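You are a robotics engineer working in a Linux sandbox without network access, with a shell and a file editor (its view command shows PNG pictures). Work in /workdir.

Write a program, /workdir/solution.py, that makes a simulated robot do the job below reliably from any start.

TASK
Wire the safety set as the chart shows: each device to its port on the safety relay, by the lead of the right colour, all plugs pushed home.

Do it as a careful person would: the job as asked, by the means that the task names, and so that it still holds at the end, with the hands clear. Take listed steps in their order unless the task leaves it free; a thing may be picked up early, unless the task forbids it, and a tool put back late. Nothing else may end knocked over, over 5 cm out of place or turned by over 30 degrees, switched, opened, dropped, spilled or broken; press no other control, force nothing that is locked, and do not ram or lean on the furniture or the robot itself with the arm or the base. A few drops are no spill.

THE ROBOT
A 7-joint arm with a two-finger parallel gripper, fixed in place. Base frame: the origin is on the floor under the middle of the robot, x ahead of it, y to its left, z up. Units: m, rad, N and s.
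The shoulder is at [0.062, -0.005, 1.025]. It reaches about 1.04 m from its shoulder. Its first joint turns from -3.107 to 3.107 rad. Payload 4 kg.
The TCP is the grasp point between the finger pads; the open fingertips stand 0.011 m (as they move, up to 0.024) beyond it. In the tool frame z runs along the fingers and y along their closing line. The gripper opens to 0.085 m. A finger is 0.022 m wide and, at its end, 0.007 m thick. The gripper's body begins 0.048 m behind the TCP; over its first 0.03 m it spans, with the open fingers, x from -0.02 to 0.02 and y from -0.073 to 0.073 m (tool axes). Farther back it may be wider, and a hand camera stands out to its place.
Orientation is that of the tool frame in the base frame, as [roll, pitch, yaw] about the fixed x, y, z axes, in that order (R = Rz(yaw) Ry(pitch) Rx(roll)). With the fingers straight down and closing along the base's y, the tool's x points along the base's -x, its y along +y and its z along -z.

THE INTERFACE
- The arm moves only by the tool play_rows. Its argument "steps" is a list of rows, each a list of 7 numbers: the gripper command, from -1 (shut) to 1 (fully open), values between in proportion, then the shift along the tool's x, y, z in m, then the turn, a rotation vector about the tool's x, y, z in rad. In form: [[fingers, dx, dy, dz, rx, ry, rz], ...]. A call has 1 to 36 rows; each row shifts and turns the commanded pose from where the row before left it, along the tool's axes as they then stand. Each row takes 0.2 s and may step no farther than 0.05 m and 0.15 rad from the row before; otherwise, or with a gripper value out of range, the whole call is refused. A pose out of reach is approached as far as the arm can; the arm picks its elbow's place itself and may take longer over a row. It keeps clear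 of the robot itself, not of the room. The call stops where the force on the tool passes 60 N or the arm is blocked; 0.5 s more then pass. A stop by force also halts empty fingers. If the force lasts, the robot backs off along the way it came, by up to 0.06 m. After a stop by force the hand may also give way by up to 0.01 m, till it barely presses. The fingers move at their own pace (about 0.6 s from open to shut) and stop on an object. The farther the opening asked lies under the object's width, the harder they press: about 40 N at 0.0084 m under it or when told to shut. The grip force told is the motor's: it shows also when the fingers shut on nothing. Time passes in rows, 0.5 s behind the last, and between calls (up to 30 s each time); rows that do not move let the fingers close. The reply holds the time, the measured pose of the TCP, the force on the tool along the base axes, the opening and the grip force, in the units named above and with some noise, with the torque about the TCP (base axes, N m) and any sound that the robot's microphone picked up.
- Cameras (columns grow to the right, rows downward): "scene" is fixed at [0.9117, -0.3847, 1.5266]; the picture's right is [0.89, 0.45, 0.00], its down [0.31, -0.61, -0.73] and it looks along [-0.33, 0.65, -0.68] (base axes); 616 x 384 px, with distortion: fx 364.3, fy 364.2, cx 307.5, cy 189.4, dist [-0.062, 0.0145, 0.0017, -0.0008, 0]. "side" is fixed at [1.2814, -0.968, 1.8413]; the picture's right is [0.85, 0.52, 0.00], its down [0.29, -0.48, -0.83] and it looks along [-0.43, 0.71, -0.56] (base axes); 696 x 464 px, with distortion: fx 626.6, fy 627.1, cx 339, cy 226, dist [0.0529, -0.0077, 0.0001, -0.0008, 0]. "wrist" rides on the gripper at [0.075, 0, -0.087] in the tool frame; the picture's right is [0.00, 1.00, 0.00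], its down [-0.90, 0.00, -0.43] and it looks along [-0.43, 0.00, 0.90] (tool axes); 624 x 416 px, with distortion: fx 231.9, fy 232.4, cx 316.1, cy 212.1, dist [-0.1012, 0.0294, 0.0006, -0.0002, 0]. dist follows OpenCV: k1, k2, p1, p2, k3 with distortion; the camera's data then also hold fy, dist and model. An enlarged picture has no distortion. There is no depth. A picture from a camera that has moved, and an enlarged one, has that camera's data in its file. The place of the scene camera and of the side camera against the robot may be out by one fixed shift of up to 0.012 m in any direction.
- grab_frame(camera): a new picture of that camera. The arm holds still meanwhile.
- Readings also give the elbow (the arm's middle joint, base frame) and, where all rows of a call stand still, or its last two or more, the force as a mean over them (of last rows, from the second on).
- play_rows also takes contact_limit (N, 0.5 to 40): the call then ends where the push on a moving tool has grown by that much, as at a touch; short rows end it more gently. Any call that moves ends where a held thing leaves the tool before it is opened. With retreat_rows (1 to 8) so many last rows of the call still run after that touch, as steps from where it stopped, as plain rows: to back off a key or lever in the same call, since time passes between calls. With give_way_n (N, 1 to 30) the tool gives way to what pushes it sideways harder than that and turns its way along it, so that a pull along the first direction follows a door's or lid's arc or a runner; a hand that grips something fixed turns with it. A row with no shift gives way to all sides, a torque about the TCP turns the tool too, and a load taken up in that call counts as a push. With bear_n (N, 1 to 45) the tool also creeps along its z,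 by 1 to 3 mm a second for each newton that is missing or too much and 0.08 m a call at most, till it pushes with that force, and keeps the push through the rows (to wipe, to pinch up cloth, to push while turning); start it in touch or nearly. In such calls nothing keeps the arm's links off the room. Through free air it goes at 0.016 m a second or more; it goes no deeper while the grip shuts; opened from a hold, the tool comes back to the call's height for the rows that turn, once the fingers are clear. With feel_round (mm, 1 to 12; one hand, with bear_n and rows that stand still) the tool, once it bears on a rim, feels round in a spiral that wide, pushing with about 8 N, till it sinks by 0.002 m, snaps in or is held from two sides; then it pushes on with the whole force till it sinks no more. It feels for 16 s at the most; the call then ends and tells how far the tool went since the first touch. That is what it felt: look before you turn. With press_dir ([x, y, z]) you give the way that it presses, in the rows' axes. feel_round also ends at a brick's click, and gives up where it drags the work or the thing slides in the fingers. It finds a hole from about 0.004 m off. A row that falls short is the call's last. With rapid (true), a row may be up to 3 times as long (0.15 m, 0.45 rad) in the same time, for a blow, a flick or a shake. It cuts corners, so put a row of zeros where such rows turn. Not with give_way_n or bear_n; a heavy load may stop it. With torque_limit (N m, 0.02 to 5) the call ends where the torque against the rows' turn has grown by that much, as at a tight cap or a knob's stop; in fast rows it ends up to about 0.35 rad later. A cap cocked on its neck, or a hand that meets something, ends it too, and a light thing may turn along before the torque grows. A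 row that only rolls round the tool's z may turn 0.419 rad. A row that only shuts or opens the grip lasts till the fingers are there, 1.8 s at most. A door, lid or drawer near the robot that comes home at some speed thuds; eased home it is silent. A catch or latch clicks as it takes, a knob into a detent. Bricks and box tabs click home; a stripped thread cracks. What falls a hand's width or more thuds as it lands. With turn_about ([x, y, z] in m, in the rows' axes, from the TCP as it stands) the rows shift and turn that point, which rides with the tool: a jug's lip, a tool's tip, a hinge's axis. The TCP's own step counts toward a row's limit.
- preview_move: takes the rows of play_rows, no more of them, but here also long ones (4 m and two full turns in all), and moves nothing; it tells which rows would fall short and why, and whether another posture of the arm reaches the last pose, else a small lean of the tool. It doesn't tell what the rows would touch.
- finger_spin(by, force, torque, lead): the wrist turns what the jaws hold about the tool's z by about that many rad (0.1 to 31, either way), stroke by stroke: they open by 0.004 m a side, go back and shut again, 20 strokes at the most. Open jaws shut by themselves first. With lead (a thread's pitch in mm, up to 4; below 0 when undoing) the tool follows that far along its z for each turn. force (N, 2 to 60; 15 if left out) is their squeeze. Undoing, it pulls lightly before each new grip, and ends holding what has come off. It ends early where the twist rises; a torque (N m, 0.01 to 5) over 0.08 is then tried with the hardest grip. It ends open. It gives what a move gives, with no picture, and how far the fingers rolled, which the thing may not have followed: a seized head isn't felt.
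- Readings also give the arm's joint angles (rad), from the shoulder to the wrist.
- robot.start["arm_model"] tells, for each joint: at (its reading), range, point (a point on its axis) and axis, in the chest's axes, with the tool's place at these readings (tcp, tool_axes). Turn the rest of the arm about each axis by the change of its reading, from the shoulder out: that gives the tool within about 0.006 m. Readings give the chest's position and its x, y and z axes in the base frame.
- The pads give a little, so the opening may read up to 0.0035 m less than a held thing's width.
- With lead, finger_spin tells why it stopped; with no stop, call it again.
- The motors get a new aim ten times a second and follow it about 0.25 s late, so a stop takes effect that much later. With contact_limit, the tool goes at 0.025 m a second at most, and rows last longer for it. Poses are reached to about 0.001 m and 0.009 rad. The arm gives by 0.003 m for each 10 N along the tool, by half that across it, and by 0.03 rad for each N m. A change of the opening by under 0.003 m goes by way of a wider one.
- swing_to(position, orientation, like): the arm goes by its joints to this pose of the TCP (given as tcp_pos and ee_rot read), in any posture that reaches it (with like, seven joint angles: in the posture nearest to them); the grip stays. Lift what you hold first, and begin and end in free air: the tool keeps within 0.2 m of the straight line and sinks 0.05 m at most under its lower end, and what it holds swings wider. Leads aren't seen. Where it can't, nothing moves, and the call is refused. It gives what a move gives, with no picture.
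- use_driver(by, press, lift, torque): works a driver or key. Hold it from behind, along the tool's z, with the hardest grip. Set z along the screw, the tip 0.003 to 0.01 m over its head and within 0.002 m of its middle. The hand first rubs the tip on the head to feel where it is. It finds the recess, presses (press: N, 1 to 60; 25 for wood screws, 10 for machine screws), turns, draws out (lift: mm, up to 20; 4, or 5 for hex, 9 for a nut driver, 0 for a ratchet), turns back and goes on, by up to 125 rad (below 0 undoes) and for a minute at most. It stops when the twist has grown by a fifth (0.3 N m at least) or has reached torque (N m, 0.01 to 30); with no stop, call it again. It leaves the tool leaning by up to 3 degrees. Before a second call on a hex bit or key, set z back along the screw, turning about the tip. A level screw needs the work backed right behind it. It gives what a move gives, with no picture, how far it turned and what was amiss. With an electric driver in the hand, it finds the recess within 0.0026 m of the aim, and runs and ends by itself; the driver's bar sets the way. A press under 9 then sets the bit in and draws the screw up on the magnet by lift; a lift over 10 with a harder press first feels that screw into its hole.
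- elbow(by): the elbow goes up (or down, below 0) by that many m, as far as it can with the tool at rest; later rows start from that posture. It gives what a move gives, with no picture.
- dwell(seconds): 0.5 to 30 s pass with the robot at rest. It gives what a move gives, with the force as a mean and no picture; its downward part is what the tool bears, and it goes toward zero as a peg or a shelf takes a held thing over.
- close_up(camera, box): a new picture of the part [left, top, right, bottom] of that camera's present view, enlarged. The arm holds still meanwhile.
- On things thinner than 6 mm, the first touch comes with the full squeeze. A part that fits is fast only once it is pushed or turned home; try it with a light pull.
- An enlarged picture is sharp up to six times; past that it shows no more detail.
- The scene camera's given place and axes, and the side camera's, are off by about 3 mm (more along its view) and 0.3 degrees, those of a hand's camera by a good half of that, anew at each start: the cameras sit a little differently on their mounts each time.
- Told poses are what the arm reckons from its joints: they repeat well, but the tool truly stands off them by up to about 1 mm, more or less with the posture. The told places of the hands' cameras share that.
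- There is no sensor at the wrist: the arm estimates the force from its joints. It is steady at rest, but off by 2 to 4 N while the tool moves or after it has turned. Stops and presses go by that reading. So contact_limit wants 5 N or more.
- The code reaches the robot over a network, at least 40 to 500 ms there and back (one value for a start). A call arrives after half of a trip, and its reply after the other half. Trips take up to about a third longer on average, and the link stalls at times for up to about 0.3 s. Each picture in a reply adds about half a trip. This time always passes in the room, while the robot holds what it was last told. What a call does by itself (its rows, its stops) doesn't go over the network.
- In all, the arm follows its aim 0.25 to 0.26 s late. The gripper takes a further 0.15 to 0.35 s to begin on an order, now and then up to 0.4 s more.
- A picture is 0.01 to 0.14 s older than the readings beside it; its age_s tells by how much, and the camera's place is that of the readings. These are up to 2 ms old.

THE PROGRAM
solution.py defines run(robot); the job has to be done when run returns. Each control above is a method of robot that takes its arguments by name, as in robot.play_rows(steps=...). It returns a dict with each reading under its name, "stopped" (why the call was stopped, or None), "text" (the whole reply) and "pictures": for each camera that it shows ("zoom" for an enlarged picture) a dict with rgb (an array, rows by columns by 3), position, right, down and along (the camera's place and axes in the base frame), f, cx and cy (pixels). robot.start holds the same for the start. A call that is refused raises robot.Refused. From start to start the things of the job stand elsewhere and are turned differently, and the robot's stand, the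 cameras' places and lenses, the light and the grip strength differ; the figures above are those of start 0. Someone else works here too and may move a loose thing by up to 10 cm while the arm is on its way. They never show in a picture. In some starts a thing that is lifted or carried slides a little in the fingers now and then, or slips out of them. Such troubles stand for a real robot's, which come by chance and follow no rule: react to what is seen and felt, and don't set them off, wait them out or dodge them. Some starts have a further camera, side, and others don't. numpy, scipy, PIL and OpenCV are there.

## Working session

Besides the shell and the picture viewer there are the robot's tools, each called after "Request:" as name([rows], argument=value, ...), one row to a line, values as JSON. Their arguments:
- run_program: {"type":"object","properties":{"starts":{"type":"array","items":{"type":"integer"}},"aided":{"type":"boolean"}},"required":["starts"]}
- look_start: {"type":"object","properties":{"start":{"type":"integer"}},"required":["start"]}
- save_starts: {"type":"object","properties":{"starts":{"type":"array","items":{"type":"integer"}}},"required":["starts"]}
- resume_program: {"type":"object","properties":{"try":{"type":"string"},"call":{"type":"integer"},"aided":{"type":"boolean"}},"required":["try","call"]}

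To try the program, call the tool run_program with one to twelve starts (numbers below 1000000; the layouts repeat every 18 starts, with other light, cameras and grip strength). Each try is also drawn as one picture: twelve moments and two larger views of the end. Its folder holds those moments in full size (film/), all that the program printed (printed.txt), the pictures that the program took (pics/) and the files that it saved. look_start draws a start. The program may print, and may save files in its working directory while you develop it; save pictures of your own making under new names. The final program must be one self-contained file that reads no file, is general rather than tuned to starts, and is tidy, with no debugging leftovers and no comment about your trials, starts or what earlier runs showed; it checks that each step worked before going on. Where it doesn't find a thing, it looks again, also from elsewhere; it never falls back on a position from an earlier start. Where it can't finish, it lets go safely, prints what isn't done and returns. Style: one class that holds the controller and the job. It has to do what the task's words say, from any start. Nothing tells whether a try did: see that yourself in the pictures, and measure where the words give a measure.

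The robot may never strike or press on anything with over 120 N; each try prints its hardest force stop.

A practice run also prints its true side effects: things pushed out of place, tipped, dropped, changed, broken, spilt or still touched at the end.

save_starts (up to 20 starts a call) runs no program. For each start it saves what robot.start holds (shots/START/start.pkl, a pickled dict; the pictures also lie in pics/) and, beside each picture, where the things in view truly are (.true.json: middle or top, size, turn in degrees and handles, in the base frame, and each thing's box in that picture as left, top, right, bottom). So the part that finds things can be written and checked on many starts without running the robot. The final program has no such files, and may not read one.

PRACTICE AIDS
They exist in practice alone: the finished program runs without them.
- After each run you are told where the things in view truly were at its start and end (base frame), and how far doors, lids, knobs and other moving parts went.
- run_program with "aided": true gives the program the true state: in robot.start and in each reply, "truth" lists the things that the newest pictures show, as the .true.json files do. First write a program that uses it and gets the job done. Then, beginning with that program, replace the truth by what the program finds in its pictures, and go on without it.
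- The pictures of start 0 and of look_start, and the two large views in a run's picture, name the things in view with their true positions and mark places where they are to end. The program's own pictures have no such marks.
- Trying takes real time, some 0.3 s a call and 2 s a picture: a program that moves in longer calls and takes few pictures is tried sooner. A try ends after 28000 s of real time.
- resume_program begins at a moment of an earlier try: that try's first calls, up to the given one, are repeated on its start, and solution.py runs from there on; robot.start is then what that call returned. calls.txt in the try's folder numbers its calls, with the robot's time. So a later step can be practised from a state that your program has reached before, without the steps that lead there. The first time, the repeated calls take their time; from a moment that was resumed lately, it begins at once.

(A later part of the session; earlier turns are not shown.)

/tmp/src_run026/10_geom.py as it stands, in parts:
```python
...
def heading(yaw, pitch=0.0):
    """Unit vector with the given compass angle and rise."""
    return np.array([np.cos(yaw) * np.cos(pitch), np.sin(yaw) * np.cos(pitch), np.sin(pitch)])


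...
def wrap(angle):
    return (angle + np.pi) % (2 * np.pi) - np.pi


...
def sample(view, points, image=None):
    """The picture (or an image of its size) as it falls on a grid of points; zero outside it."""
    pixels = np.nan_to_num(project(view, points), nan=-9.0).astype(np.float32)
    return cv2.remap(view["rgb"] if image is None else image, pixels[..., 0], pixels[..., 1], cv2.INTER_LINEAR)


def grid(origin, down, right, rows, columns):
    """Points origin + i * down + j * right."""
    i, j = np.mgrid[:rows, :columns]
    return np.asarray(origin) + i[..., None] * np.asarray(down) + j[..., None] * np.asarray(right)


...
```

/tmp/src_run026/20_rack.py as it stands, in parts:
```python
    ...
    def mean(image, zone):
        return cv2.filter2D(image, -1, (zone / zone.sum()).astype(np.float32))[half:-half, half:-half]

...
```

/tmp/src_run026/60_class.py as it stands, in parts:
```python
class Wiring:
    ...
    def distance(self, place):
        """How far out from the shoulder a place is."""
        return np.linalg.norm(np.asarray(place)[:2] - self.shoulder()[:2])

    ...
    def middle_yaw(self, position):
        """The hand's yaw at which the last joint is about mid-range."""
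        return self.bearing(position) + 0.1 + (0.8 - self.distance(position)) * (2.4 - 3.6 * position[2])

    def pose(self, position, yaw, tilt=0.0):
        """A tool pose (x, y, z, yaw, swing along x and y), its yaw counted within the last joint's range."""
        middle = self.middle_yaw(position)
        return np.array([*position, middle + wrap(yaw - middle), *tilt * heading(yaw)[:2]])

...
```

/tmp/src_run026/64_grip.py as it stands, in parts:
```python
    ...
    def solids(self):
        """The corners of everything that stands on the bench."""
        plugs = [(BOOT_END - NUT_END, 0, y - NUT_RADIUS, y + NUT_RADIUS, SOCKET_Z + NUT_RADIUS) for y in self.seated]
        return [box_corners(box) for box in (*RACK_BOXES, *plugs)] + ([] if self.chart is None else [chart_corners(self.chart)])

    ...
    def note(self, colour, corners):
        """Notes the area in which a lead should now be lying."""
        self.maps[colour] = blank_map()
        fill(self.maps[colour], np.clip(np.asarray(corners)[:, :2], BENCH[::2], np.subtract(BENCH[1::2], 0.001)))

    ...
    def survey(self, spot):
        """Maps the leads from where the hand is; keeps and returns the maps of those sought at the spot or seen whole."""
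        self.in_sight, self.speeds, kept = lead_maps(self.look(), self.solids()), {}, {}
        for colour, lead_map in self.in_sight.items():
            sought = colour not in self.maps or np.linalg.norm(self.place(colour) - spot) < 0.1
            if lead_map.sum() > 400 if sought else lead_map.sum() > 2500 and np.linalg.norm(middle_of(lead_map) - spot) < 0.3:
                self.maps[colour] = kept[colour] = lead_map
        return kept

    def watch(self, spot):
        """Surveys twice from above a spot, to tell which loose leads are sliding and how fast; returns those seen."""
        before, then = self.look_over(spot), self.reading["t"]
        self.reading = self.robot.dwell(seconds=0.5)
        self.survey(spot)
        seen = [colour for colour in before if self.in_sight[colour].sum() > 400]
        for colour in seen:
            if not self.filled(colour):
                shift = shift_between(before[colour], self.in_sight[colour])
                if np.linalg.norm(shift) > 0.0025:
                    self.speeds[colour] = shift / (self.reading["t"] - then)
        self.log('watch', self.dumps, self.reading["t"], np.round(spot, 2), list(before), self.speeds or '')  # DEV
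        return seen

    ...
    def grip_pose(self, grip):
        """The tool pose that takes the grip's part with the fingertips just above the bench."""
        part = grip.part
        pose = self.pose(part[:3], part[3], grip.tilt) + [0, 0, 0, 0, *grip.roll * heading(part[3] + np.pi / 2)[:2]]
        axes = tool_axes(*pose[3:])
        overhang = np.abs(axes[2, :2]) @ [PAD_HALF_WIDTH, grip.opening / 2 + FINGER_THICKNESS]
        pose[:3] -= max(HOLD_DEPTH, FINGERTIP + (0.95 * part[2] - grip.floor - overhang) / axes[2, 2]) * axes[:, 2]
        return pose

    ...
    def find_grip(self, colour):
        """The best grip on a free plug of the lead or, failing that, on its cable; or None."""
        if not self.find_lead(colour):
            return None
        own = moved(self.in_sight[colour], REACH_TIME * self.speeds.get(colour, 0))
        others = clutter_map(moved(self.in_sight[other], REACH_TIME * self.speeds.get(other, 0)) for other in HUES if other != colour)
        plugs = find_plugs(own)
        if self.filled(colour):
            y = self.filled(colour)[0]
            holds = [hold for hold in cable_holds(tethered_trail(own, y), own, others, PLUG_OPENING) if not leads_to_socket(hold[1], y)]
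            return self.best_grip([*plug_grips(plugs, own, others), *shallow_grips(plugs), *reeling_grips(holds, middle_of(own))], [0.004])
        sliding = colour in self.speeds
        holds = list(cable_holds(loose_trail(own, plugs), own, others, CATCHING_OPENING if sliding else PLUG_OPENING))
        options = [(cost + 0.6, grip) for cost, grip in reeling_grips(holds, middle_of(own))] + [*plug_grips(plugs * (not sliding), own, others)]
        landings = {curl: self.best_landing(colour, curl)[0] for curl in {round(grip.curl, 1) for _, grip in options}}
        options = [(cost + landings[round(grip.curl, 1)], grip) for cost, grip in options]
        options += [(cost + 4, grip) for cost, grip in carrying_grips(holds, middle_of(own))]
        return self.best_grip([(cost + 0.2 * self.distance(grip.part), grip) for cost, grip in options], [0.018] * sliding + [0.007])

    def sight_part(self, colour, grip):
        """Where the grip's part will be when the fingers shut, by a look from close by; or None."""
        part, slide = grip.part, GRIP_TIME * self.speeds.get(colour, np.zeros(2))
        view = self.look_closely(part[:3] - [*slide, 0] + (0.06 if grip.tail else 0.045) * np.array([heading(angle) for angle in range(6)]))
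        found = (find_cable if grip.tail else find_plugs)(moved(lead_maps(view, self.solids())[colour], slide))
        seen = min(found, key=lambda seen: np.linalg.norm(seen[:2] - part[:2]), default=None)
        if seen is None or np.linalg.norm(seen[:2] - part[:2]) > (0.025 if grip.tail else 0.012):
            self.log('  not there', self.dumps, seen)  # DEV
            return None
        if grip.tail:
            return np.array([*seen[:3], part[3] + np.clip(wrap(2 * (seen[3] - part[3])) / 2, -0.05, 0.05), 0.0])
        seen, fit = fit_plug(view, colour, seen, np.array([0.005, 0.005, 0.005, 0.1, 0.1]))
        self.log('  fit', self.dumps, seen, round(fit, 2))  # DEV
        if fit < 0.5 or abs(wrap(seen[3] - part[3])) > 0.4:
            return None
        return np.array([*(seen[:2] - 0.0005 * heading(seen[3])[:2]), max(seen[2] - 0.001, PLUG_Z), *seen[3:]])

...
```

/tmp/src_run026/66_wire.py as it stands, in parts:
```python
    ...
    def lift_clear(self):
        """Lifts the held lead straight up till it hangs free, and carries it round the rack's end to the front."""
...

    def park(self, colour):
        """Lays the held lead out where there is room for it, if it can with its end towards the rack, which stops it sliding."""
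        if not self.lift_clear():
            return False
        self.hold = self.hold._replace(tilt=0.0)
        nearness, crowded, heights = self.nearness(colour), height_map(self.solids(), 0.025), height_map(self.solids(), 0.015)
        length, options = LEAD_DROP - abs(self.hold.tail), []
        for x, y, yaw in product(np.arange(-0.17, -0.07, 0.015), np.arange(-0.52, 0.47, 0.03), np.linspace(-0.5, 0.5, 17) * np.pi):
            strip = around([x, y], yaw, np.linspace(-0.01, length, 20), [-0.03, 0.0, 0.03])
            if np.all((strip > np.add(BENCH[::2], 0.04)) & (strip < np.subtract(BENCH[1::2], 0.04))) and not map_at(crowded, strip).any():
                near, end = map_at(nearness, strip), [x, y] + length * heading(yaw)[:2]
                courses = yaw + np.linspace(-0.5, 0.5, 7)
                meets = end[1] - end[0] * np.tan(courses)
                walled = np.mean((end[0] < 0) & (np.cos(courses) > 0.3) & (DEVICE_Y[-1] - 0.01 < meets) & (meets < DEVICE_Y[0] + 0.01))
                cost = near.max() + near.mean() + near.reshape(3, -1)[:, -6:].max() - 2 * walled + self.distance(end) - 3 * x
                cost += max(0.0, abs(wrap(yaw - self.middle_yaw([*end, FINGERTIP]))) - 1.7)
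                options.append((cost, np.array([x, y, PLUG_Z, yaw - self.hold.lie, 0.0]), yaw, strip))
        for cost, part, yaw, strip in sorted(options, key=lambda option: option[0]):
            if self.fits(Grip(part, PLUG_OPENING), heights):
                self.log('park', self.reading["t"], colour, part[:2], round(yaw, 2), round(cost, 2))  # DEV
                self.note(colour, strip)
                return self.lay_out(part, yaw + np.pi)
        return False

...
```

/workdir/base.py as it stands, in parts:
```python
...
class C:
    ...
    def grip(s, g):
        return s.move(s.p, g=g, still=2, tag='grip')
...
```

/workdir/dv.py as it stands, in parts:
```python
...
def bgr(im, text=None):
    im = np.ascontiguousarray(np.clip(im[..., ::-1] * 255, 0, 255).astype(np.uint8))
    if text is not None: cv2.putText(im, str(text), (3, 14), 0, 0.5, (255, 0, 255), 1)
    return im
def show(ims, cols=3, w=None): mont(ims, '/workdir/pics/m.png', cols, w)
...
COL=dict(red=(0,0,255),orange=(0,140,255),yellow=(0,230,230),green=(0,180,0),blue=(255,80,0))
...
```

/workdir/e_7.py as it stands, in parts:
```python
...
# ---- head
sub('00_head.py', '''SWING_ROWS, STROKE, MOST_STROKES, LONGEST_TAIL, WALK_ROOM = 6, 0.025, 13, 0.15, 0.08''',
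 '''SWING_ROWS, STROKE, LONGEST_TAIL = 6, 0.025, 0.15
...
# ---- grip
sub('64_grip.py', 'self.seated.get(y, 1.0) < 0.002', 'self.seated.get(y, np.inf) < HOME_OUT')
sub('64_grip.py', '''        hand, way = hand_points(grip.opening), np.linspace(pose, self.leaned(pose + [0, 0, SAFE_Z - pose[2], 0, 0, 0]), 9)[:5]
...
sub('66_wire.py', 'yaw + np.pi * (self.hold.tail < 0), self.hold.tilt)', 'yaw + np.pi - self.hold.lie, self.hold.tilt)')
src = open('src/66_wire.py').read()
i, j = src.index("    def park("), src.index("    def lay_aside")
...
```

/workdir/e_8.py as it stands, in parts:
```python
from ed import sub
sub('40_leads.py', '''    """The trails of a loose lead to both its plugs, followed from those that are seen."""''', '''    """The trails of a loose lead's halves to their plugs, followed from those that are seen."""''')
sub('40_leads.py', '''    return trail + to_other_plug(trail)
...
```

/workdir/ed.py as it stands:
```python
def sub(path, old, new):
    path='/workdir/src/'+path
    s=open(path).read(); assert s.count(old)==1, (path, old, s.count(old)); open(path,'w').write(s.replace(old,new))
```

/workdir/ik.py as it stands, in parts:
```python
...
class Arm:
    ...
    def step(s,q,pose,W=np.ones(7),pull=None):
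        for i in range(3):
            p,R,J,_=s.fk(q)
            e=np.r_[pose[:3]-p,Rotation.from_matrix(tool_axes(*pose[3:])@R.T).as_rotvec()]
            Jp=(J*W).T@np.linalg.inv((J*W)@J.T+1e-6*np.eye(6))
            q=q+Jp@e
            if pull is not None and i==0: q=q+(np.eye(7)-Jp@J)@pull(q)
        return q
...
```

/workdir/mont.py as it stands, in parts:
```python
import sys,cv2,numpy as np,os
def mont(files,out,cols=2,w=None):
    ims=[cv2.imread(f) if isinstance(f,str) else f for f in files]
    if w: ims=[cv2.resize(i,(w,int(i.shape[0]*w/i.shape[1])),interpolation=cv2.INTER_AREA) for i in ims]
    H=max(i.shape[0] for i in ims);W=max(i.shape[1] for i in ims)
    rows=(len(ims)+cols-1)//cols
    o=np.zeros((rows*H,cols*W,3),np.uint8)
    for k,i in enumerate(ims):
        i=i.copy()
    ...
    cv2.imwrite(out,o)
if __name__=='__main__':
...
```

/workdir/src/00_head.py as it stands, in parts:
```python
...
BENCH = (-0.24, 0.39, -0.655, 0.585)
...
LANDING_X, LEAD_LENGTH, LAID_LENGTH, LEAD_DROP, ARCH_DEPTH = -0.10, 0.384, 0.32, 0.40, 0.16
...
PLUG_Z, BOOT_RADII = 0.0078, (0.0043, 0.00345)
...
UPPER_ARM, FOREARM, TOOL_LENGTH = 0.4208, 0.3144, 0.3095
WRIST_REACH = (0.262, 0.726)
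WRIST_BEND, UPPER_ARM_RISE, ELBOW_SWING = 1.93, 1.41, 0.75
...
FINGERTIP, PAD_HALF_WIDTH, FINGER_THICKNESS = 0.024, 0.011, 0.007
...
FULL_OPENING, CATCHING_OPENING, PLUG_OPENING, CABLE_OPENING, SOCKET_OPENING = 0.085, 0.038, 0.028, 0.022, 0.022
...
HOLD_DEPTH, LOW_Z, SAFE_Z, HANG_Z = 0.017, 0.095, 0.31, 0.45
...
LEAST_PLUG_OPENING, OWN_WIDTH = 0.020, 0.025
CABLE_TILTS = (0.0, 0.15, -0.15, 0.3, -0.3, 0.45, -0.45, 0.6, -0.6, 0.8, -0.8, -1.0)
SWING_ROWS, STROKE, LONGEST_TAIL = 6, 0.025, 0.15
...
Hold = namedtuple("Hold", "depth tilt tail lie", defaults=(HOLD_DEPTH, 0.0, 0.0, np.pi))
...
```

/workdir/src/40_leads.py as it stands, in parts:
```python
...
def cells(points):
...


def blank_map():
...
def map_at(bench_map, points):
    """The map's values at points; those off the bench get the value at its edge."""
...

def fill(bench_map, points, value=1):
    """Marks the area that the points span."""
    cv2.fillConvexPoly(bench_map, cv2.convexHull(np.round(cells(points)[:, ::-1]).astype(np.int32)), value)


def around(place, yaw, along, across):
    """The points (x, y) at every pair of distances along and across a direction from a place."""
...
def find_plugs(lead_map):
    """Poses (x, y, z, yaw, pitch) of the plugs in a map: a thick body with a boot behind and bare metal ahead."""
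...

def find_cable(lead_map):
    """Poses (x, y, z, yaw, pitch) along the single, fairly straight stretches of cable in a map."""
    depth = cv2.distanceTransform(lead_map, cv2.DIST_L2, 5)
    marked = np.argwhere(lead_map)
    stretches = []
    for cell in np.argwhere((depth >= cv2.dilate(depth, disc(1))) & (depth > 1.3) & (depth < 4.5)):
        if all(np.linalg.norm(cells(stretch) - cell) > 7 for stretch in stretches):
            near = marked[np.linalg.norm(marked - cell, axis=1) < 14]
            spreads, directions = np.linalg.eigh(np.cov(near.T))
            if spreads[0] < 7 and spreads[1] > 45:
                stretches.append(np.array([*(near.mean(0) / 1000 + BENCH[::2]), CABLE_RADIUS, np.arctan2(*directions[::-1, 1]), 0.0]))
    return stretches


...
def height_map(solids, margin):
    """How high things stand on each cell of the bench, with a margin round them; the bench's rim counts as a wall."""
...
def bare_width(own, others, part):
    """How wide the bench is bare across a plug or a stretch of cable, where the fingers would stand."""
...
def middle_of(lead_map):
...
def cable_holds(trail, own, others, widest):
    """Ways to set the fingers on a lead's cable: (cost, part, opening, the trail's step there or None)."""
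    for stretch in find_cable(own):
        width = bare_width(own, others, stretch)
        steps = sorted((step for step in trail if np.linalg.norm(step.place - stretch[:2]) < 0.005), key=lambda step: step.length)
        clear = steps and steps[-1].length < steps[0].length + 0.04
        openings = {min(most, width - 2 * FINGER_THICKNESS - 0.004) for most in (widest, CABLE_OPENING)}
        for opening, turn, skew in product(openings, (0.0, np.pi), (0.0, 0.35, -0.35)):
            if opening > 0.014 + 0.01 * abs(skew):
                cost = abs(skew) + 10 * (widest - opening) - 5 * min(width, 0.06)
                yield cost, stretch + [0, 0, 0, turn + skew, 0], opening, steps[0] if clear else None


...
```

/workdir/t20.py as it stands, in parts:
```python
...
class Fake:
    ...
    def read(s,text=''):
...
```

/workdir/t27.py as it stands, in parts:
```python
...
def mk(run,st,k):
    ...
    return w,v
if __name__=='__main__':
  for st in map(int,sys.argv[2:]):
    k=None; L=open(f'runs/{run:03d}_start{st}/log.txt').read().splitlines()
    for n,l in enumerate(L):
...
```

View /workdir/pics/m.png

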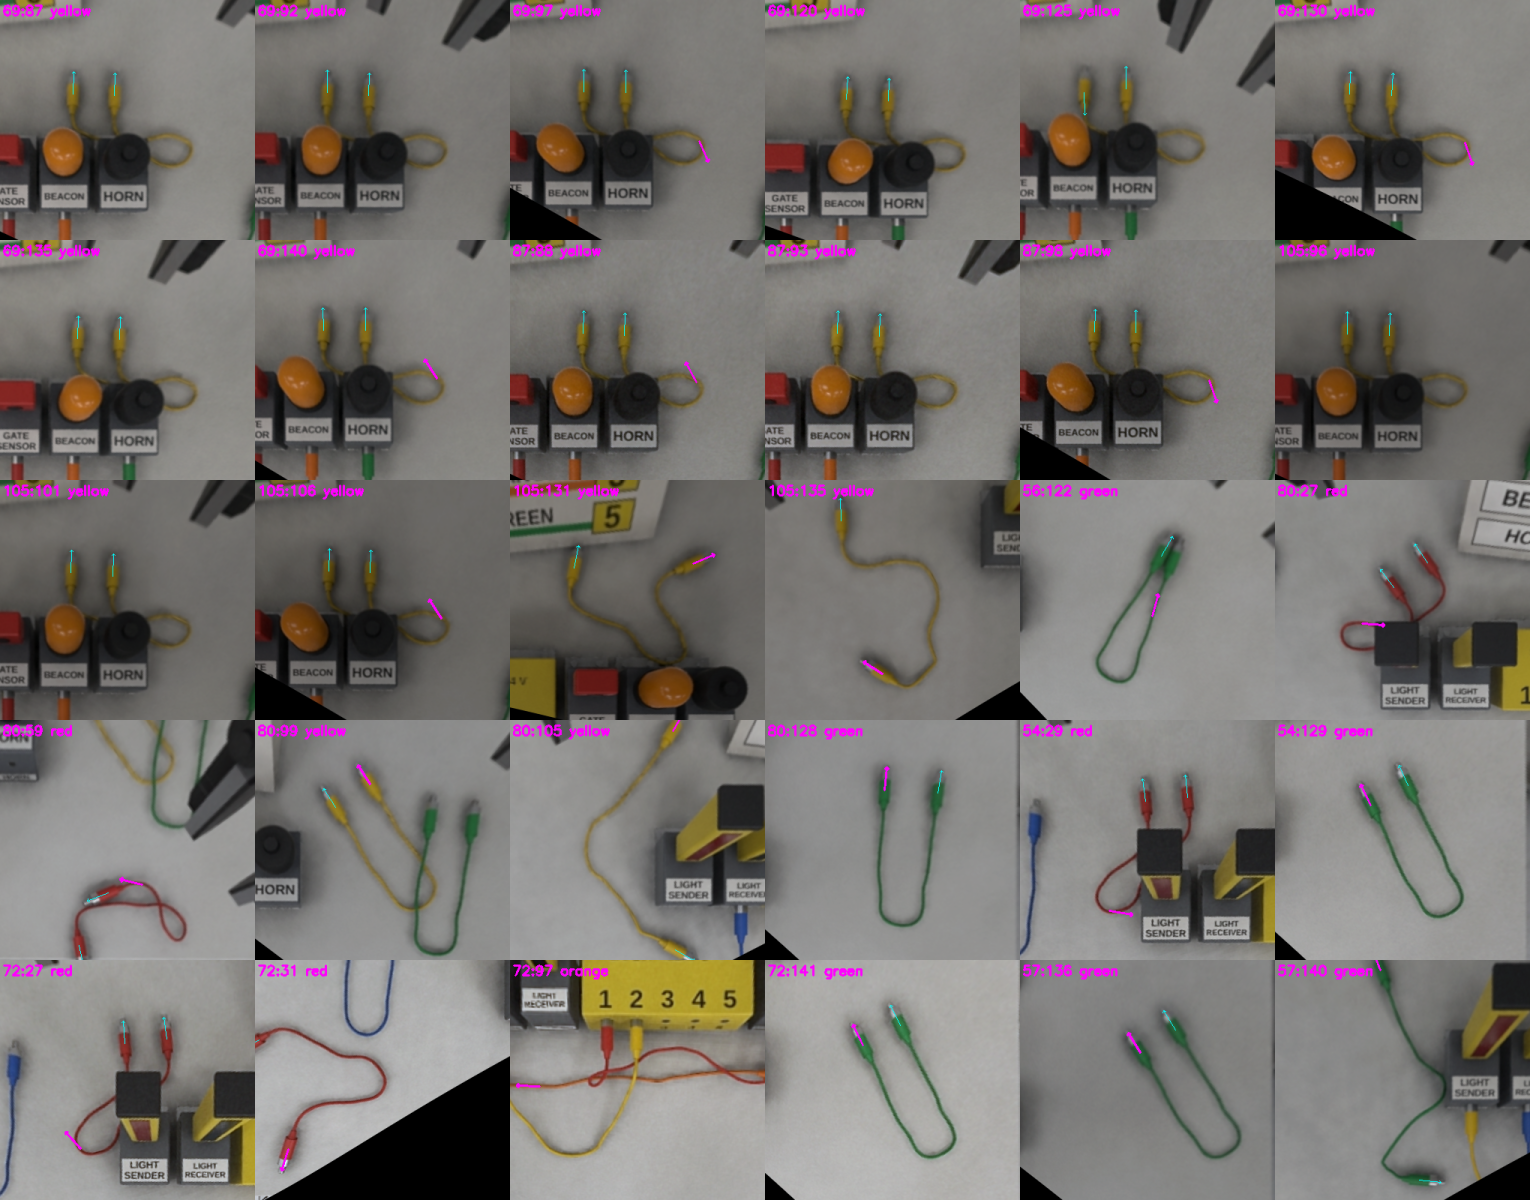

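```bash
cd /workdir; python3 - <<'EOF'
from ed import sub
sub('40_leads.py', """    for stretch in find_cable(own):
        width = bare_width(own, others, stretch)
        steps = sorted((step for step in trail if np.linalg.norm(step.place - stretch[:2]) < 0.005), key=lambda step: step.length)
        clear = steps and steps[-1].length < steps[0].length + 0.04
        openings = {min(most, width - 2 * FINGER_THICKNESS - 0.004) for most in (widest, CABLE_OPENING)}
        for opening, turn, skew in product(openings, (0.0, np.pi), (0.0, 0.35, -0.35)):
            if opening > 0.014 + 0.01 * abs(skew):
                cost = abs(skew) + 10 * (widest - opening) - 5 * min(width, 0.06)
                yield cost, stretch + [0, 0, 0, turn + skew, 0], opening, steps[0] if clear else None
""", """    for stretch, skew in product(find_cable(own), CABLE_SKEWS):
        width = bare_width(own, others, stretch + [0, 0, 0, skew, 0])
        steps = sorted((step for step in trail if np.linalg.norm(step.place - stretch[:2]) < 0.005), key=lambda step: step.length)
        clear = steps and steps[-1].length < steps[0].length + 0.04
        openings = {min(most, width - 2 * FINGER_THICKNESS - 0.004) for most in (widest, CABLE_OPENING)}
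        for opening, turn in product(openings, (0.0, np.pi)):
            if opening > 0.014 + 0.02 * abs(skew):
                cost = abs(skew) + 10 * (widest - opening) - 5 * min(width, 0.06)
                yield cost, stretch + [0, 0, 0, turn + skew, 0], opening, steps[0] if clear else None
""")
sub('00_head.py', "CABLE_TILTS = (0.0, 0.15, -0.15, 0.3, -0.3, 0.45, -0.45, 0.6, -0.6, 0.8, -0.8, -1.0)", "CABLE_TILTS, CABLE_SKEWS = np.linspace(-0.6, 0.6, 13), np.linspace(-0.5, 0.5, 5)")
sub('00_head.py', "WRIST_REACH = (0.262, 0.726)", "WRIST_REACH = (0.262, 0.729)")
sub('64_grip.py', "[0.018] * sliding + [0.007])", "[0.018] * sliding + [0.007, 0.003])")
EOF
./build.sh; time python3 t27.py 26 69 87 105 80 54 72 | grep -v "^    plug" | cut -c1-150
```

```text
69 87 yellow -> (array([ 0.07, -0.37,  0.  ,  5.54]), array([ 0.028,  0.1  ,  0.   ,  0.   , -0.192]))
69 92 yellow -> (array([ 0.07, -0.36,  0.  ,  4.86]), array([ 0.028,  0.1  ,  0.   ,  0.   , -0.192]))
69 97 yellow -> (array([ 0.09, -0.37,  0.  , -2.63]), array([ 0.028, -0.4  ,  0.   ,  0.   , -0.192]))
69 120 yellow -> (array([ 0.1 , -0.37,  0.  ,  0.55]), array([ 0.028,  0.4  ,  0.   ,  0.   , -0.192]))
69 125 yellow -> (array([ 0.07, -0.37,  0.  ,  5.48]), array([ 0.028,  0.1  ,  0.   ,  0.   , -0.192]))
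69 130 yellow -> (array([ 0.09, -0.37,  0.  ,  0.42]), array([ 0.028,  0.3  ,  0.   ,  0.   , -0.192]))
69 135 yellow -> (array([ 0.1 , -0.36,  0.  ,  0.62]), array([ 0.028,  0.5  ,  0.   ,  0.   , -0.192]))
69 140 yellow -> (array([ 0.1 , -0.36,  0.  ,  0.66]), array([ 0.028,  0.6  ,  0.   ,  0.   , -0.192]))
87 88 yellow -> (array([ 0.09, -0.37,  0.  ,  0.6 ]), array([ 0.028,  0.5  ,  0.   ,  0.   , -0.192]))
87 93 yellow -> (array([ 0.07, -0.37,  0.  ,  5.43]), array([ 0.028,  0.1  ,  0.   ,  0.   , -0.192]))
87 98 yellow -> (array([ 0.09, -0.37,  0.  , -2.71]), array([ 0.028, -0.3  ,  0.   ,  0.   , -0.192]))
105 96 yellow -> (array([ 0.07, -0.37,  0.  ,  5.53]), array([ 0.028,  0.1  ,  0.   ,  0.   , -0.192]))
105 101 yellow -> (array([ 0.07, -0.36,  0.  ,  4.82]), array([ 0.028,  0.1  ,  0.   ,  0.   , -0.192]))
105 106 yellow -> (array([ 0.07, -0.37,  0.  ,  5.44]), array([ 0.028,  0.1  ,  0.   ,  0.   , -0.192]))
105 131 yellow -> (array([ 0.23, -0.28,  0.01, -1.17]), array([0.022, 0.3  , 0.26 , 0.   , 0.   ]))
105 135 yellow -> (array([-0.14,  0.37,  0.01,  1.  ]), array([0.028, 0.   , 0.   , 0.   , 0.   ]))
80 27 red -> (array([0.07, 0.27, 0.  , 4.71]), array([ 0.028,  0.2  ,  0.   ,  0.   , -0.192]))
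80 59 red -> (array([-0.14, -0.45,  0.  ,  1.31]), array([0.028, 0.   , 0.   , 0.   , 0.045]))
80 99 yellow -> (array([ 0.17, -0.4 ,  0.01,  0.55]), array([ 0.022,  0.2  , -0.19 ,  0.   ,  0.   ]))
80 105 yellow -> (array([ 0.23,  0.22,  0.01, -0.54]), array([0.028, 0.2  , 0.   , 0.   , 0.   ]))
80 128 green -> (array([ 0.16, -0.48,  0.01, -0.08]), array([ 0.028,  0.4  , -0.12 ,  0.   ,  0.   ]))
54 29 red -> (array([0.04, 0.29, 0.  , 4.55]), array([ 0.028,  0.1  ,  0.   ,  0.   , -0.192]))
54 129 green -> (array([ 0.08, -0.44,  0.01,  0.46]), array([ 0.022,  0.2  , -0.19 ,  0.   ,  0.   ]))
72 27 red -> (array([0.04, 0.29, 0.  , 4.68]), array([ 0.028,  0.1  ,  0.   ,  0.   , -0.192]))
72 31 red -> (array([-0.17,  0.53,  0.01,  2.86]), array([ 0.022,  0.2  , -0.26 ,  0.   ,  0.   ]))
72 97 orange -> (array([-0.08,  0.16,  0.  ,  1.54]), array([0.028, 0.   , 0.   , 0.   , 0.059]))
72 141 green -> (array([ 0.08, -0.45,  0.01,  0.46]), array([ 0.022,  0.2  , -0.19 ,  0.   ,  0.   ]))
real	0m53.775s
user	0m51.511s
sys	0m2.535s
```

```bash
cd /workdir; diff -r /tmp/src_run026 src; cat t26.py
```

```text
diff -r /tmp/src_run026/00_head.py src/00_head.py
47c47
< WRIST_REACH = (0.262, 0.726)
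---
> WRIST_REACH = (0.262, 0.729)
61,62c61,63
< PLUG_TILTS, LEAST_PLUG_OPENING = (0.0, 0.1, 0.2, 0.3, 0.4), 0.020
< CABLE_TILTS = (0.0, 0.15, -0.15, 0.3, -0.3, 0.45, -0.45, 0.6, -0.6, 0.8, -0.8, -1.0)
---
> PLUG_TILTS, PLUG_ROLLS = (0.0, 0.1, 0.2, 0.3, 0.4), (0.0, 0.12, -0.12, 0.19, -0.19, 0.26, -0.26)
> LEAST_PLUG_OPENING, OWN_WIDTH = 0.020, 0.025
> CABLE_TILTS, CABLE_SKEWS = np.linspace(-0.6, 0.6, 13), np.linspace(-0.5, 0.5, 5)
diff -r /tmp/src_run026/40_leads.py src/40_leads.py
225c225
<     return 2 * np.append(across[others + own * (across > part[2] + 0.005) > 1], across[-1])[0]
---
>     return 2 * np.append(across[others + own * (across > OWN_WIDTH / 2) > 1], across[-1])[0]
259,261c259,261
<         opening = min(PLUG_OPENING, width - 2 * FINGER_THICKNESS - 0.002)
<         for tilt, roll in product(PLUG_TILTS, (0.0, 0.12, -0.12)):
<             if opening > LEAST_PLUG_OPENING and tilt + abs(roll) < 0.45:
---
>         for tilt, roll in product(PLUG_TILTS, PLUG_ROLLS):
>             opening = min(PLUG_OPENING if abs(roll) < 0.15 else SOCKET_OPENING, width - 2 * FINGER_THICKNESS - 0.002)
>             if opening > LEAST_PLUG_OPENING:
273,274c273,274
<     for stretch in find_cable(own):
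<         width = bare_width(own, others, stretch)
---
>     for stretch, skew in product(find_cable(own), CABLE_SKEWS):
>         width = bare_width(own, others, stretch + [0, 0, 0, skew, 0])
278,279c278,279
<         for opening, turn, skew in product(openings, (0.0, np.pi), (0.0, 0.35, -0.35)):
<             if opening > 0.014 + 0.01 * abs(skew):
---
>         for opening, turn in product(openings, (0.0, np.pi)):
>             if opening > 0.014 + 0.02 * abs(skew):
diff -r /tmp/src_run026/64_grip.py src/64_grip.py
130c130
<         return self.best_grip([(cost + 0.2 * self.distance(grip.part), grip) for cost, grip in options], [0.018] * sliding + [0.007])
---
>         return self.best_grip([(cost + 0.2 * self.distance(grip.part), grip) for cost, grip in options], [0.018] * sliding + [0.007, 0.003])
# park choices offline
from dv import *
import time
ims=[]
for st,k,kf,c,tail,lie in ((26,47,37,'red',-.192,.9),(18,53,41,'red',-.192,1.1),(33,92,63,'yellow',-.192,.6),(33,92,82,'yellow',-.192,.6),(26,122,114,'green',-.19,1.5),(26,122,114,'green',.06,np.pi),(18,89,77,'blue',0,np.pi)):
    v=lv((25,st),kf); w=Wiring.__new__(Wiring); w.seated=v['seated']; w.chart=v['chart']; w.start=pickle.load(open(f'runs/025_start{st}/start.pkl','rb')); w.origin=v['origin']; w.axes=v['frame']
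    w.maps={}; w.seated=lv((25,st),k)['seated']; w.reading=dict(t=0)
    S=dict(yellow=(.036,.212),blue=(-.036,.142),red=(.072,-.142),orange=(0.,-.21),green=(-.072,-.278))
    for a,(p,q) in S.items():
        if p in w.seated and q in w.seated and not (kf==63 and a=='blue'): w.note(a,[[x,y] for x in (0,-ARCH_DEPTH) for y in (p,q)])
    w.hold=Hold(.017,0,tail,lie); w.lift_clear=lambda:True; w.lay_out=lambda *a:True; w.log=lambda *a:print(st,list(w.maps),*a)
    t=time.time(); print(w.park(c),time.time()-t)
```

```bash
cd /workdir; python3 - <<'EOF'
from ed import sub
sub('64_grip.py', "[0.018] * sliding + [0.007, 0.003])", "[0.018] * sliding + [0.005])")
sub('64_grip.py', """            return np.array([*seen[:3], part[3] + np.clip(wrap(2 * (seen[3] - part[3])) / 2, -0.05, 0.05), 0.0])
""", """            across = np.array([*heading(seen[3] + np.pi / 2), 0, 0])
            return part + across * (across @ (seen - part))
""")
sub('64_grip.py', """            if lead_map.sum() > 400 if sought else lead_map.sum() > 2500 and np.linalg.norm(middle_of(lead_map) - spot) < 0.3:
""", """            if shows_lead(lead_map) if sought else lead_map.sum() > 2500 and np.linalg.norm(middle_of(lead_map) - spot) < 0.3:
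""")
sub('64_grip.py', "if self.in_sight[colour].sum() > 400]", "if shows_lead(self.in_sight[colour])]")
sub('40_leads.py', """def find_cable(lead_map):""", """def shows_lead(lead_map):
    return lead_map.sum() > 400 or bool(find_plugs(lead_map))


def find_cable(lead_map):""")
sub('40_leads.py', """def fill(bench_map, points, value=1):""", '''def overhang(points, margin):
    """How far the points come within a margin of the bench's edge, or go beyond it."""
    return max(0.0, margin + np.maximum(BENCH[::2] - points, points - BENCH[1::2]).max())


def fill(bench_map, points, value=1):''')
sub('64_grip.py', """        overhang = np.abs(axes[2, :2]) @ [PAD_HALF_WIDTH, grip.opening / 2 + FINGER_THICKNESS]
        pose[:3] -= max(HOLD_DEPTH, FINGERTIP + (0.95 * part[2] - grip.floor - overhang) / axes[2, 2]) * axes[:, 2]""",
"""        dip = np.abs(axes[2, :2]) @ [PAD_HALF_WIDTH, grip.opening / 2 + FINGER_THICKNESS]
        pose[:3] -= max(HOLD_DEPTH, FINGERTIP + (0.95 * part[2] - grip.floor - dip) / axes[2, 2]) * axes[:, 2]""")
s=open('src/66_wire.py').read()
a=s.index("    def park(self, colour):"); b=s.index("        for cost, part, yaw, strip in sorted(options")
s=s[:a]+'''    def park(self, colour):
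        """Lays the held lead out where it has room to splay, to curl up and to slide on, well away from the bench's edge."""
        if not self.lift_clear():
            return False
        self.hold = self.hold._replace(tilt=0.0)
        nearness, crowded, heights = self.nearness(colour), height_map(self.solids(), 0.025), height_map(self.solids(), 0.015)
        length, options = LEAD_DROP - abs(self.hold.tail), []
        splay = length * (np.array([-0.5, 0.5]) - 0.2 * self.curls[colour])
        for x, y, yaw in product(np.arange(-0.14, 0.05, 0.02), np.arange(-0.52, 0.47, 0.03), np.linspace(-0.5, 0.5, 17) * np.pi):
            strip = around([x, y], yaw, np.linspace(-0.01, length, 20), [-0.03, 0.0, 0.03])
            if not map_at(crowded, strip).any():
                fan = around([x, y], yaw, np.linspace(-0.02, length + 0.02, 6), np.linspace(*splay, 5))
                end, run_out = around([x, y], yaw, [length, length + 0.2], [0.0])
                cost = map_at(nearness, strip).max() + map_at(nearness, fan).mean() + 2 * np.mean(map_at(crowded, fan) > 0)
                cost += 20 * overhang(fan, 0.04) + 3 * overhang(run_out, 0.04) + self.distance(end) + self.distance(run_out)
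                cost += max(0.0, abs(wrap(yaw - self.middle_yaw([*end, FINGERTIP]))) - 1.7)
                options.append((cost, np.array([x, y, PLUG_Z, yaw - self.hold.lie, 0.0]), yaw, strip))
'''+s[b:]
open('src/66_wire.py','w').write(s)
EOF
./build.sh; cat > t28.py <<'EOF'
# park choices offline, drawn; edge plug
from dv import *
from t27 import mk
import time
for k in (37,45,70,74):
    w,v=mk(26,98,k); m=w.in_sight['red']; print(k,m.sum(),find_plugs(m)); w.find_lead=lambda c:True
    if m.any(): print('   ',w.find_grip('red'))
S=dict(yellow=(.036,.212),blue=(-.036,.142),red=(.072,-.142),orange=(0.,-.21),green=(-.072,-.278))
ims=[]
for st,ks,done,c,tail,lie,curl in ((98,(21,23,25),'o','red',-.192,.9,0),(54,(23,25,27,29),'o','red',-.192,1.1,0),(54,(23,25,27,29),'ob','red',-.192,1.1,0),(69,(21,23,25),'or','yellow',-.192,.6,0),(69,(21,23,25),'orb','yellow',-.192,.6,0),(69,(21,23,25),'orbg','yellow',-.192,.6,0),(56,(21,),'orby','green',.06,np.pi,-1),(56,(21,),'orby','green',.06,np.pi,1),(56,(21,23,25),'or','blue',0,np.pi,1)):
    maps={}
    for k in ks:
        w,v=mk(26,st,k)
        for a,m in w.maps.items():
            if m.sum()>maps.get(a,blank_map()).sum(): maps[a]=m
    w.maps=maps; w.reading=dict(t=0); w.curls={c:curl}; w.seated={}
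    for a,(p,q) in S.items():
        if a[0] in done: w.note(a,[[x,y] for x in (0,-ARCH_DEPTH) for y in (p,q)]); w.seated.update({p:0,q:0})
    w.hold=Hold(.017,0,tail,lie); w.lift_clear=lambda:True; w.lay_out=lambda *a:True; got=[]; w.log=lambda *a:(print(st,done,*a),got.append(a))
    t=time.time(); r=w.park(c); t=time.time()-t
    im=np.full(blank_map().shape+(3,),200,np.uint8); im[height_map(w.solids(),0.001)>0]=90
    for a,m in w.maps.items(): im[m>0]=COL[a]
    px=lambda p:tuple(np.round(cells(p)[::-1]).astype(int).tolist())
    cv2.circle(im,px(got[0][3]),10,(0,0,0),-1)
    im=np.ascontiguousarray(im[::-1,::-1]); cv2.putText(im,f'{st} {done} {c} {curl} {t:.1f}s',(3,40),0,1.3,(255,0,255),3); ims.append(im)
show(ims,3,480)
EOF
python3 t28.py;  python3 t27.py 26 69 87 105 | grep -v "^    plug" | cut -c1-150; python3 t28.py >/dev/null
```

```text
69 87 yellow -> (array([ 0.07, -0.37,  0.  ,  5.54]), array([ 0.028,  0.1  ,  0.   ,  0.   , -0.192]))
69 92 yellow -> None
69 97 yellow -> (array([ 0.09, -0.37,  0.  , -2.63]), array([ 0.028, -0.4  ,  0.   ,  0.   , -0.192]))
69 120 yellow -> (array([ 0.1 , -0.37,  0.  ,  0.55]), array([ 0.028,  0.4  ,  0.   ,  0.   , -0.192]))
69 125 yellow -> None
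69 130 yellow -> (array([ 0.09, -0.37,  0.  ,  0.42]), array([ 0.028,  0.3  ,  0.   ,  0.   , -0.192]))
69 135 yellow -> (array([ 0.1 , -0.36,  0.  ,  0.62]), array([ 0.028,  0.5  ,  0.   ,  0.   , -0.192]))
69 140 yellow -> (array([ 0.1 , -0.36,  0.  ,  0.66]), array([ 0.028,  0.6  ,  0.   ,  0.   , -0.192]))
87 88 yellow -> (array([ 0.09, -0.37,  0.  ,  0.6 ]), array([ 0.028,  0.5  ,  0.   ,  0.   , -0.192]))
87 93 yellow -> None
87 98 yellow -> (array([ 0.09, -0.37,  0.  , -2.71]), array([ 0.028, -0.3  ,  0.   ,  0.   , -0.192]))
105 96 yellow -> (array([ 0.07, -0.37,  0.  ,  5.53]), array([ 0.028,  0.1  ,  0.   ,  0.   , -0.192]))
105 101 yellow -> None
105 106 yellow -> None
105 131 yellow -> (array([ 0.22, -0.12,  0.01, -0.2 ]), array([0.028, 0.3  , 0.   , 0.   , 0.   ]))
105 135 yellow -> (array([-0.14,  0.37,  0.01,  1.  ]), array([0.028, 0.   , 0.   , 0.   , 0.   ]))Traceback (most recent call last):
  File "/workdir/t28.py", line 3, in <module>
    from t27 import mk
  File "/workdir/t27.py", line 3, in <module>
    run=int(sys.argv[1]); ims=[]
            ~~~~~~~~^^^
IndexError: list index out of range
Traceback (most recent call last):
  File "/workdir/t28.py", line 3, in <module>
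    from t27 import mk
  File "/workdir/t27.py", line 3, in <module>
    run=int(sys.argv[1]); ims=[]
            ~~~~~~~~^^^
IndexError: list index out of range
```

View /workdir/pics/m.png

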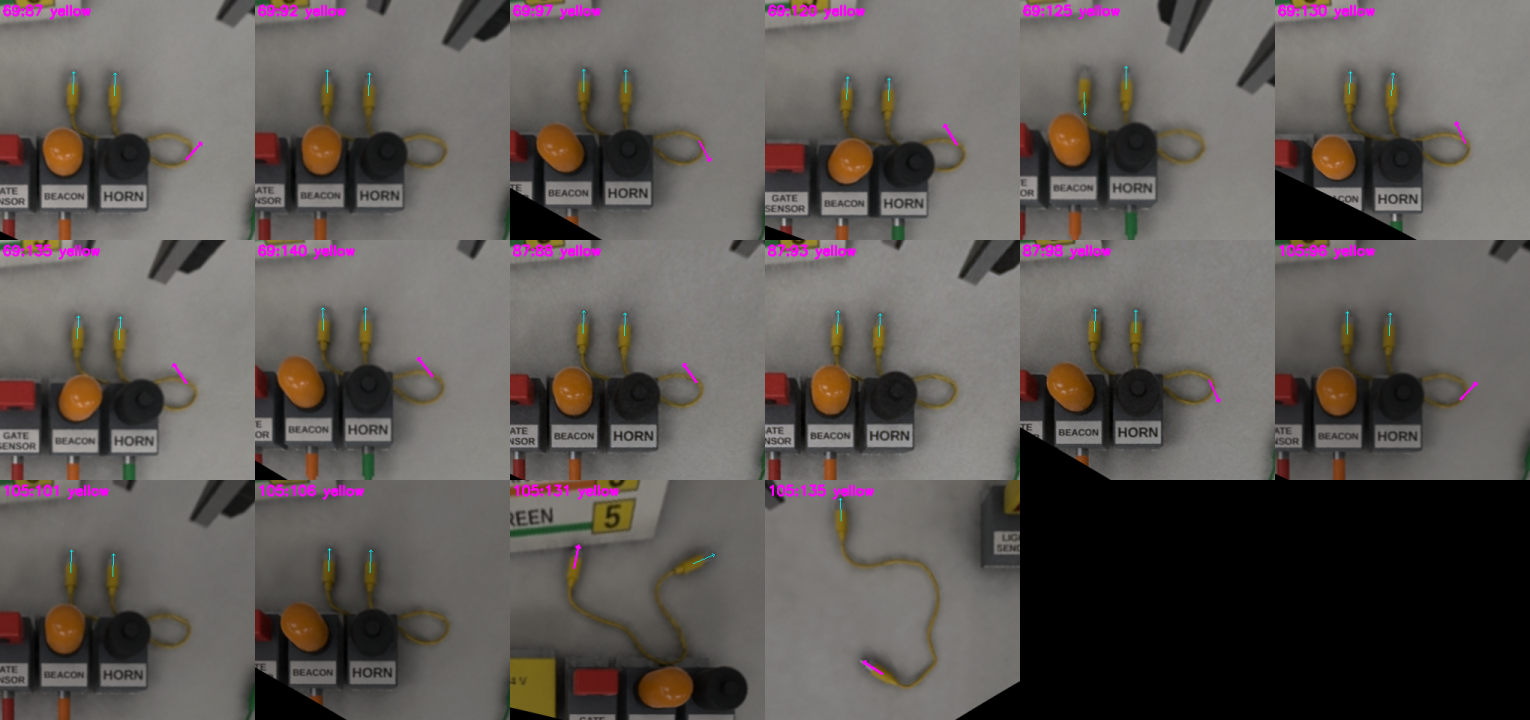

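```bash
cd /workdir; python3 - <<'EOF'
from ed import sub
sub('64_grip.py', "[0.018] * sliding + [0.005])", "[0.018] * sliding + [0.007, 0.003])")
sub('00_head.py', "np.linspace(-0.6, 0.6, 13)", "np.linspace(-0.4, 0.4, 9)")
s=open('t27.py').read().replace("run=int(sys.argv[1]); ims=[]\n","ims=[]\n").replace("if __name__=='__main__':\n","if __name__=='__main__':\n  run=int(sys.argv[1])\n"); open('t27.py','w').write(s)
EOF
./build.sh; python3 t27.py 26 69 87 105 | grep -v "^    plug" | cut -c1-150; python3 t28.py
```

```text
69 87 yellow -> (array([ 0.07, -0.37,  0.  ,  5.54]), array([ 0.028,  0.1  ,  0.   ,  0.   , -0.192]))
69 92 yellow -> (array([ 0.07, -0.36,  0.  ,  4.86]), array([ 0.028,  0.1  ,  0.   ,  0.   , -0.192]))
69 97 yellow -> (array([ 0.09, -0.37,  0.  , -2.63]), array([ 0.028, -0.4  ,  0.   ,  0.   , -0.192]))
69 120 yellow -> (array([ 0.1 , -0.37,  0.  ,  0.55]), array([ 0.028,  0.4  ,  0.   ,  0.   , -0.192]))
69 125 yellow -> (array([ 0.07, -0.37,  0.  ,  5.48]), array([ 0.028,  0.1  ,  0.   ,  0.   , -0.192]))
69 130 yellow -> (array([ 0.09, -0.37,  0.  , -2.72]), array([ 0.028, -0.3  ,  0.   ,  0.   , -0.192]))
69 135 yellow -> (array([ 0.07, -0.36,  0.  ,  4.94]), array([ 0.028,  0.1  ,  0.   ,  0.   , -0.192]))
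69 140 yellow -> (array([ 0.07, -0.36,  0.  ,  4.85]), array([ 0.028,  0.1  ,  0.   ,  0.   , -0.192]))
87 88 yellow -> (array([ 0.07, -0.37,  0.  ,  5.38]), array([ 0.028,  0.1  ,  0.   ,  0.   , -0.192]))
87 93 yellow -> (array([ 0.07, -0.37,  0.  ,  5.43]), array([ 0.028,  0.1  ,  0.   ,  0.   , -0.192]))
87 98 yellow -> (array([ 0.09, -0.37,  0.  , -2.71]), array([ 0.028, -0.3  ,  0.   ,  0.   , -0.192]))
105 96 yellow -> (array([ 0.07, -0.37,  0.  ,  5.53]), array([ 0.028,  0.1  ,  0.   ,  0.   , -0.192]))
105 101 yellow -> (array([ 0.07, -0.36,  0.  ,  4.82]), array([ 0.028,  0.1  ,  0.   ,  0.   , -0.192]))
105 106 yellow -> (array([ 0.07, -0.37,  0.  ,  5.44]), array([ 0.028,  0.1  ,  0.   ,  0.   , -0.192]))
105 131 yellow -> (array([ 0.23, -0.28,  0.01, -1.17]), array([0.022, 0.3  , 0.26 , 0.   , 0.   ]))
105 135 yellow -> (array([-0.14,  0.37,  0.01,  1.  ]), array([0.028, 0.   , 0.   , 0.   , 0.   ]))
37 266 []
    None
45 265 []
    None
70 259 []
    None
74 271 []
    None
98 o park 0 red [-0.1   0.11] 1.57 1.46
54 o park 0 red [-0.1   0.11] 1.57 1.54
54 ob park 0 red [-0.14  0.38] 0.0 1.6
69 or park 0 yellow [-0.1   0.14] 1.57 1.59
69 orb park 0 yellow [-0.14  0.44] -0.39 1.59
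69 orbg park 0 yellow [-0.14  0.44] -0.39 1.59
56 orby park 0 green [-0.02 -0.52] 0.79 2.23
56 orby park 0 green [-0.14  0.44] 0.0 2.21
56 or park 0 blue [-0.14  0.41] 0.0 2.63
```

View /workdir/pics/m.png

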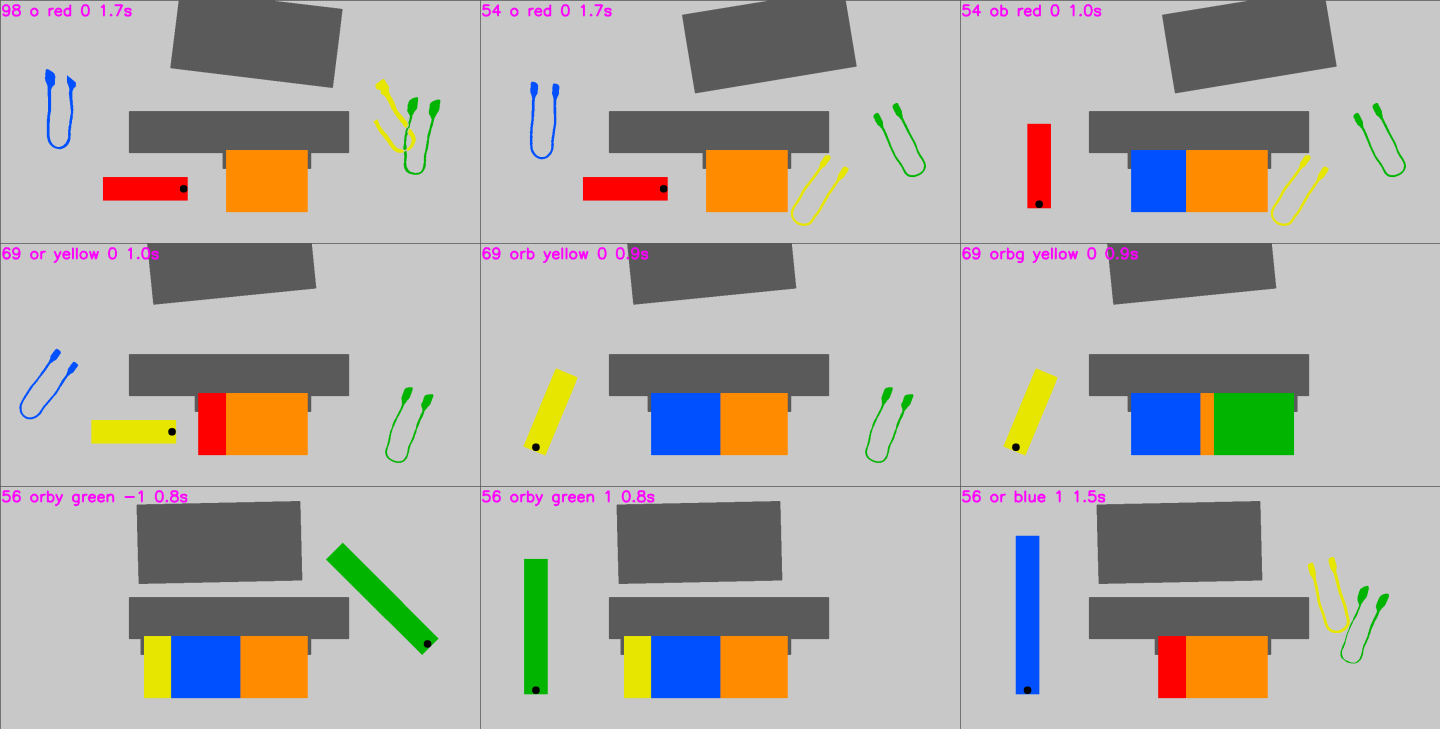

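```bash
cd /workdir; cat > t29.py <<'EOF'
from dv import *
from t27 import mk
ims=[]
for k in (37,45,74):
    w,v=mk(26,98,k); m=w.in_sight['red']
    pts=grid([-0.29,-0.43,0.006],[0.00025,0,0],[0,0.00025,0],400,400)
    im=bgr(sample(v,pts)); mm=map_at(m,pts)*(pts[...,0]>-0.24)
    im2=im.copy(); im2[mm>0]=(0,255,0); cv2.line(im2,(0,200),(400,200),(255,0,0),1)
    ims+= [im[::-1,::-1].copy(),im2[::-1,::-1].copy()]
    print(cv2.distanceTransform(m, cv2.DIST_L2, 5).max())
show(ims,6,250)
EOF
python3 t29.py
```

```text
7.7969
7.5906997
7.7969
```

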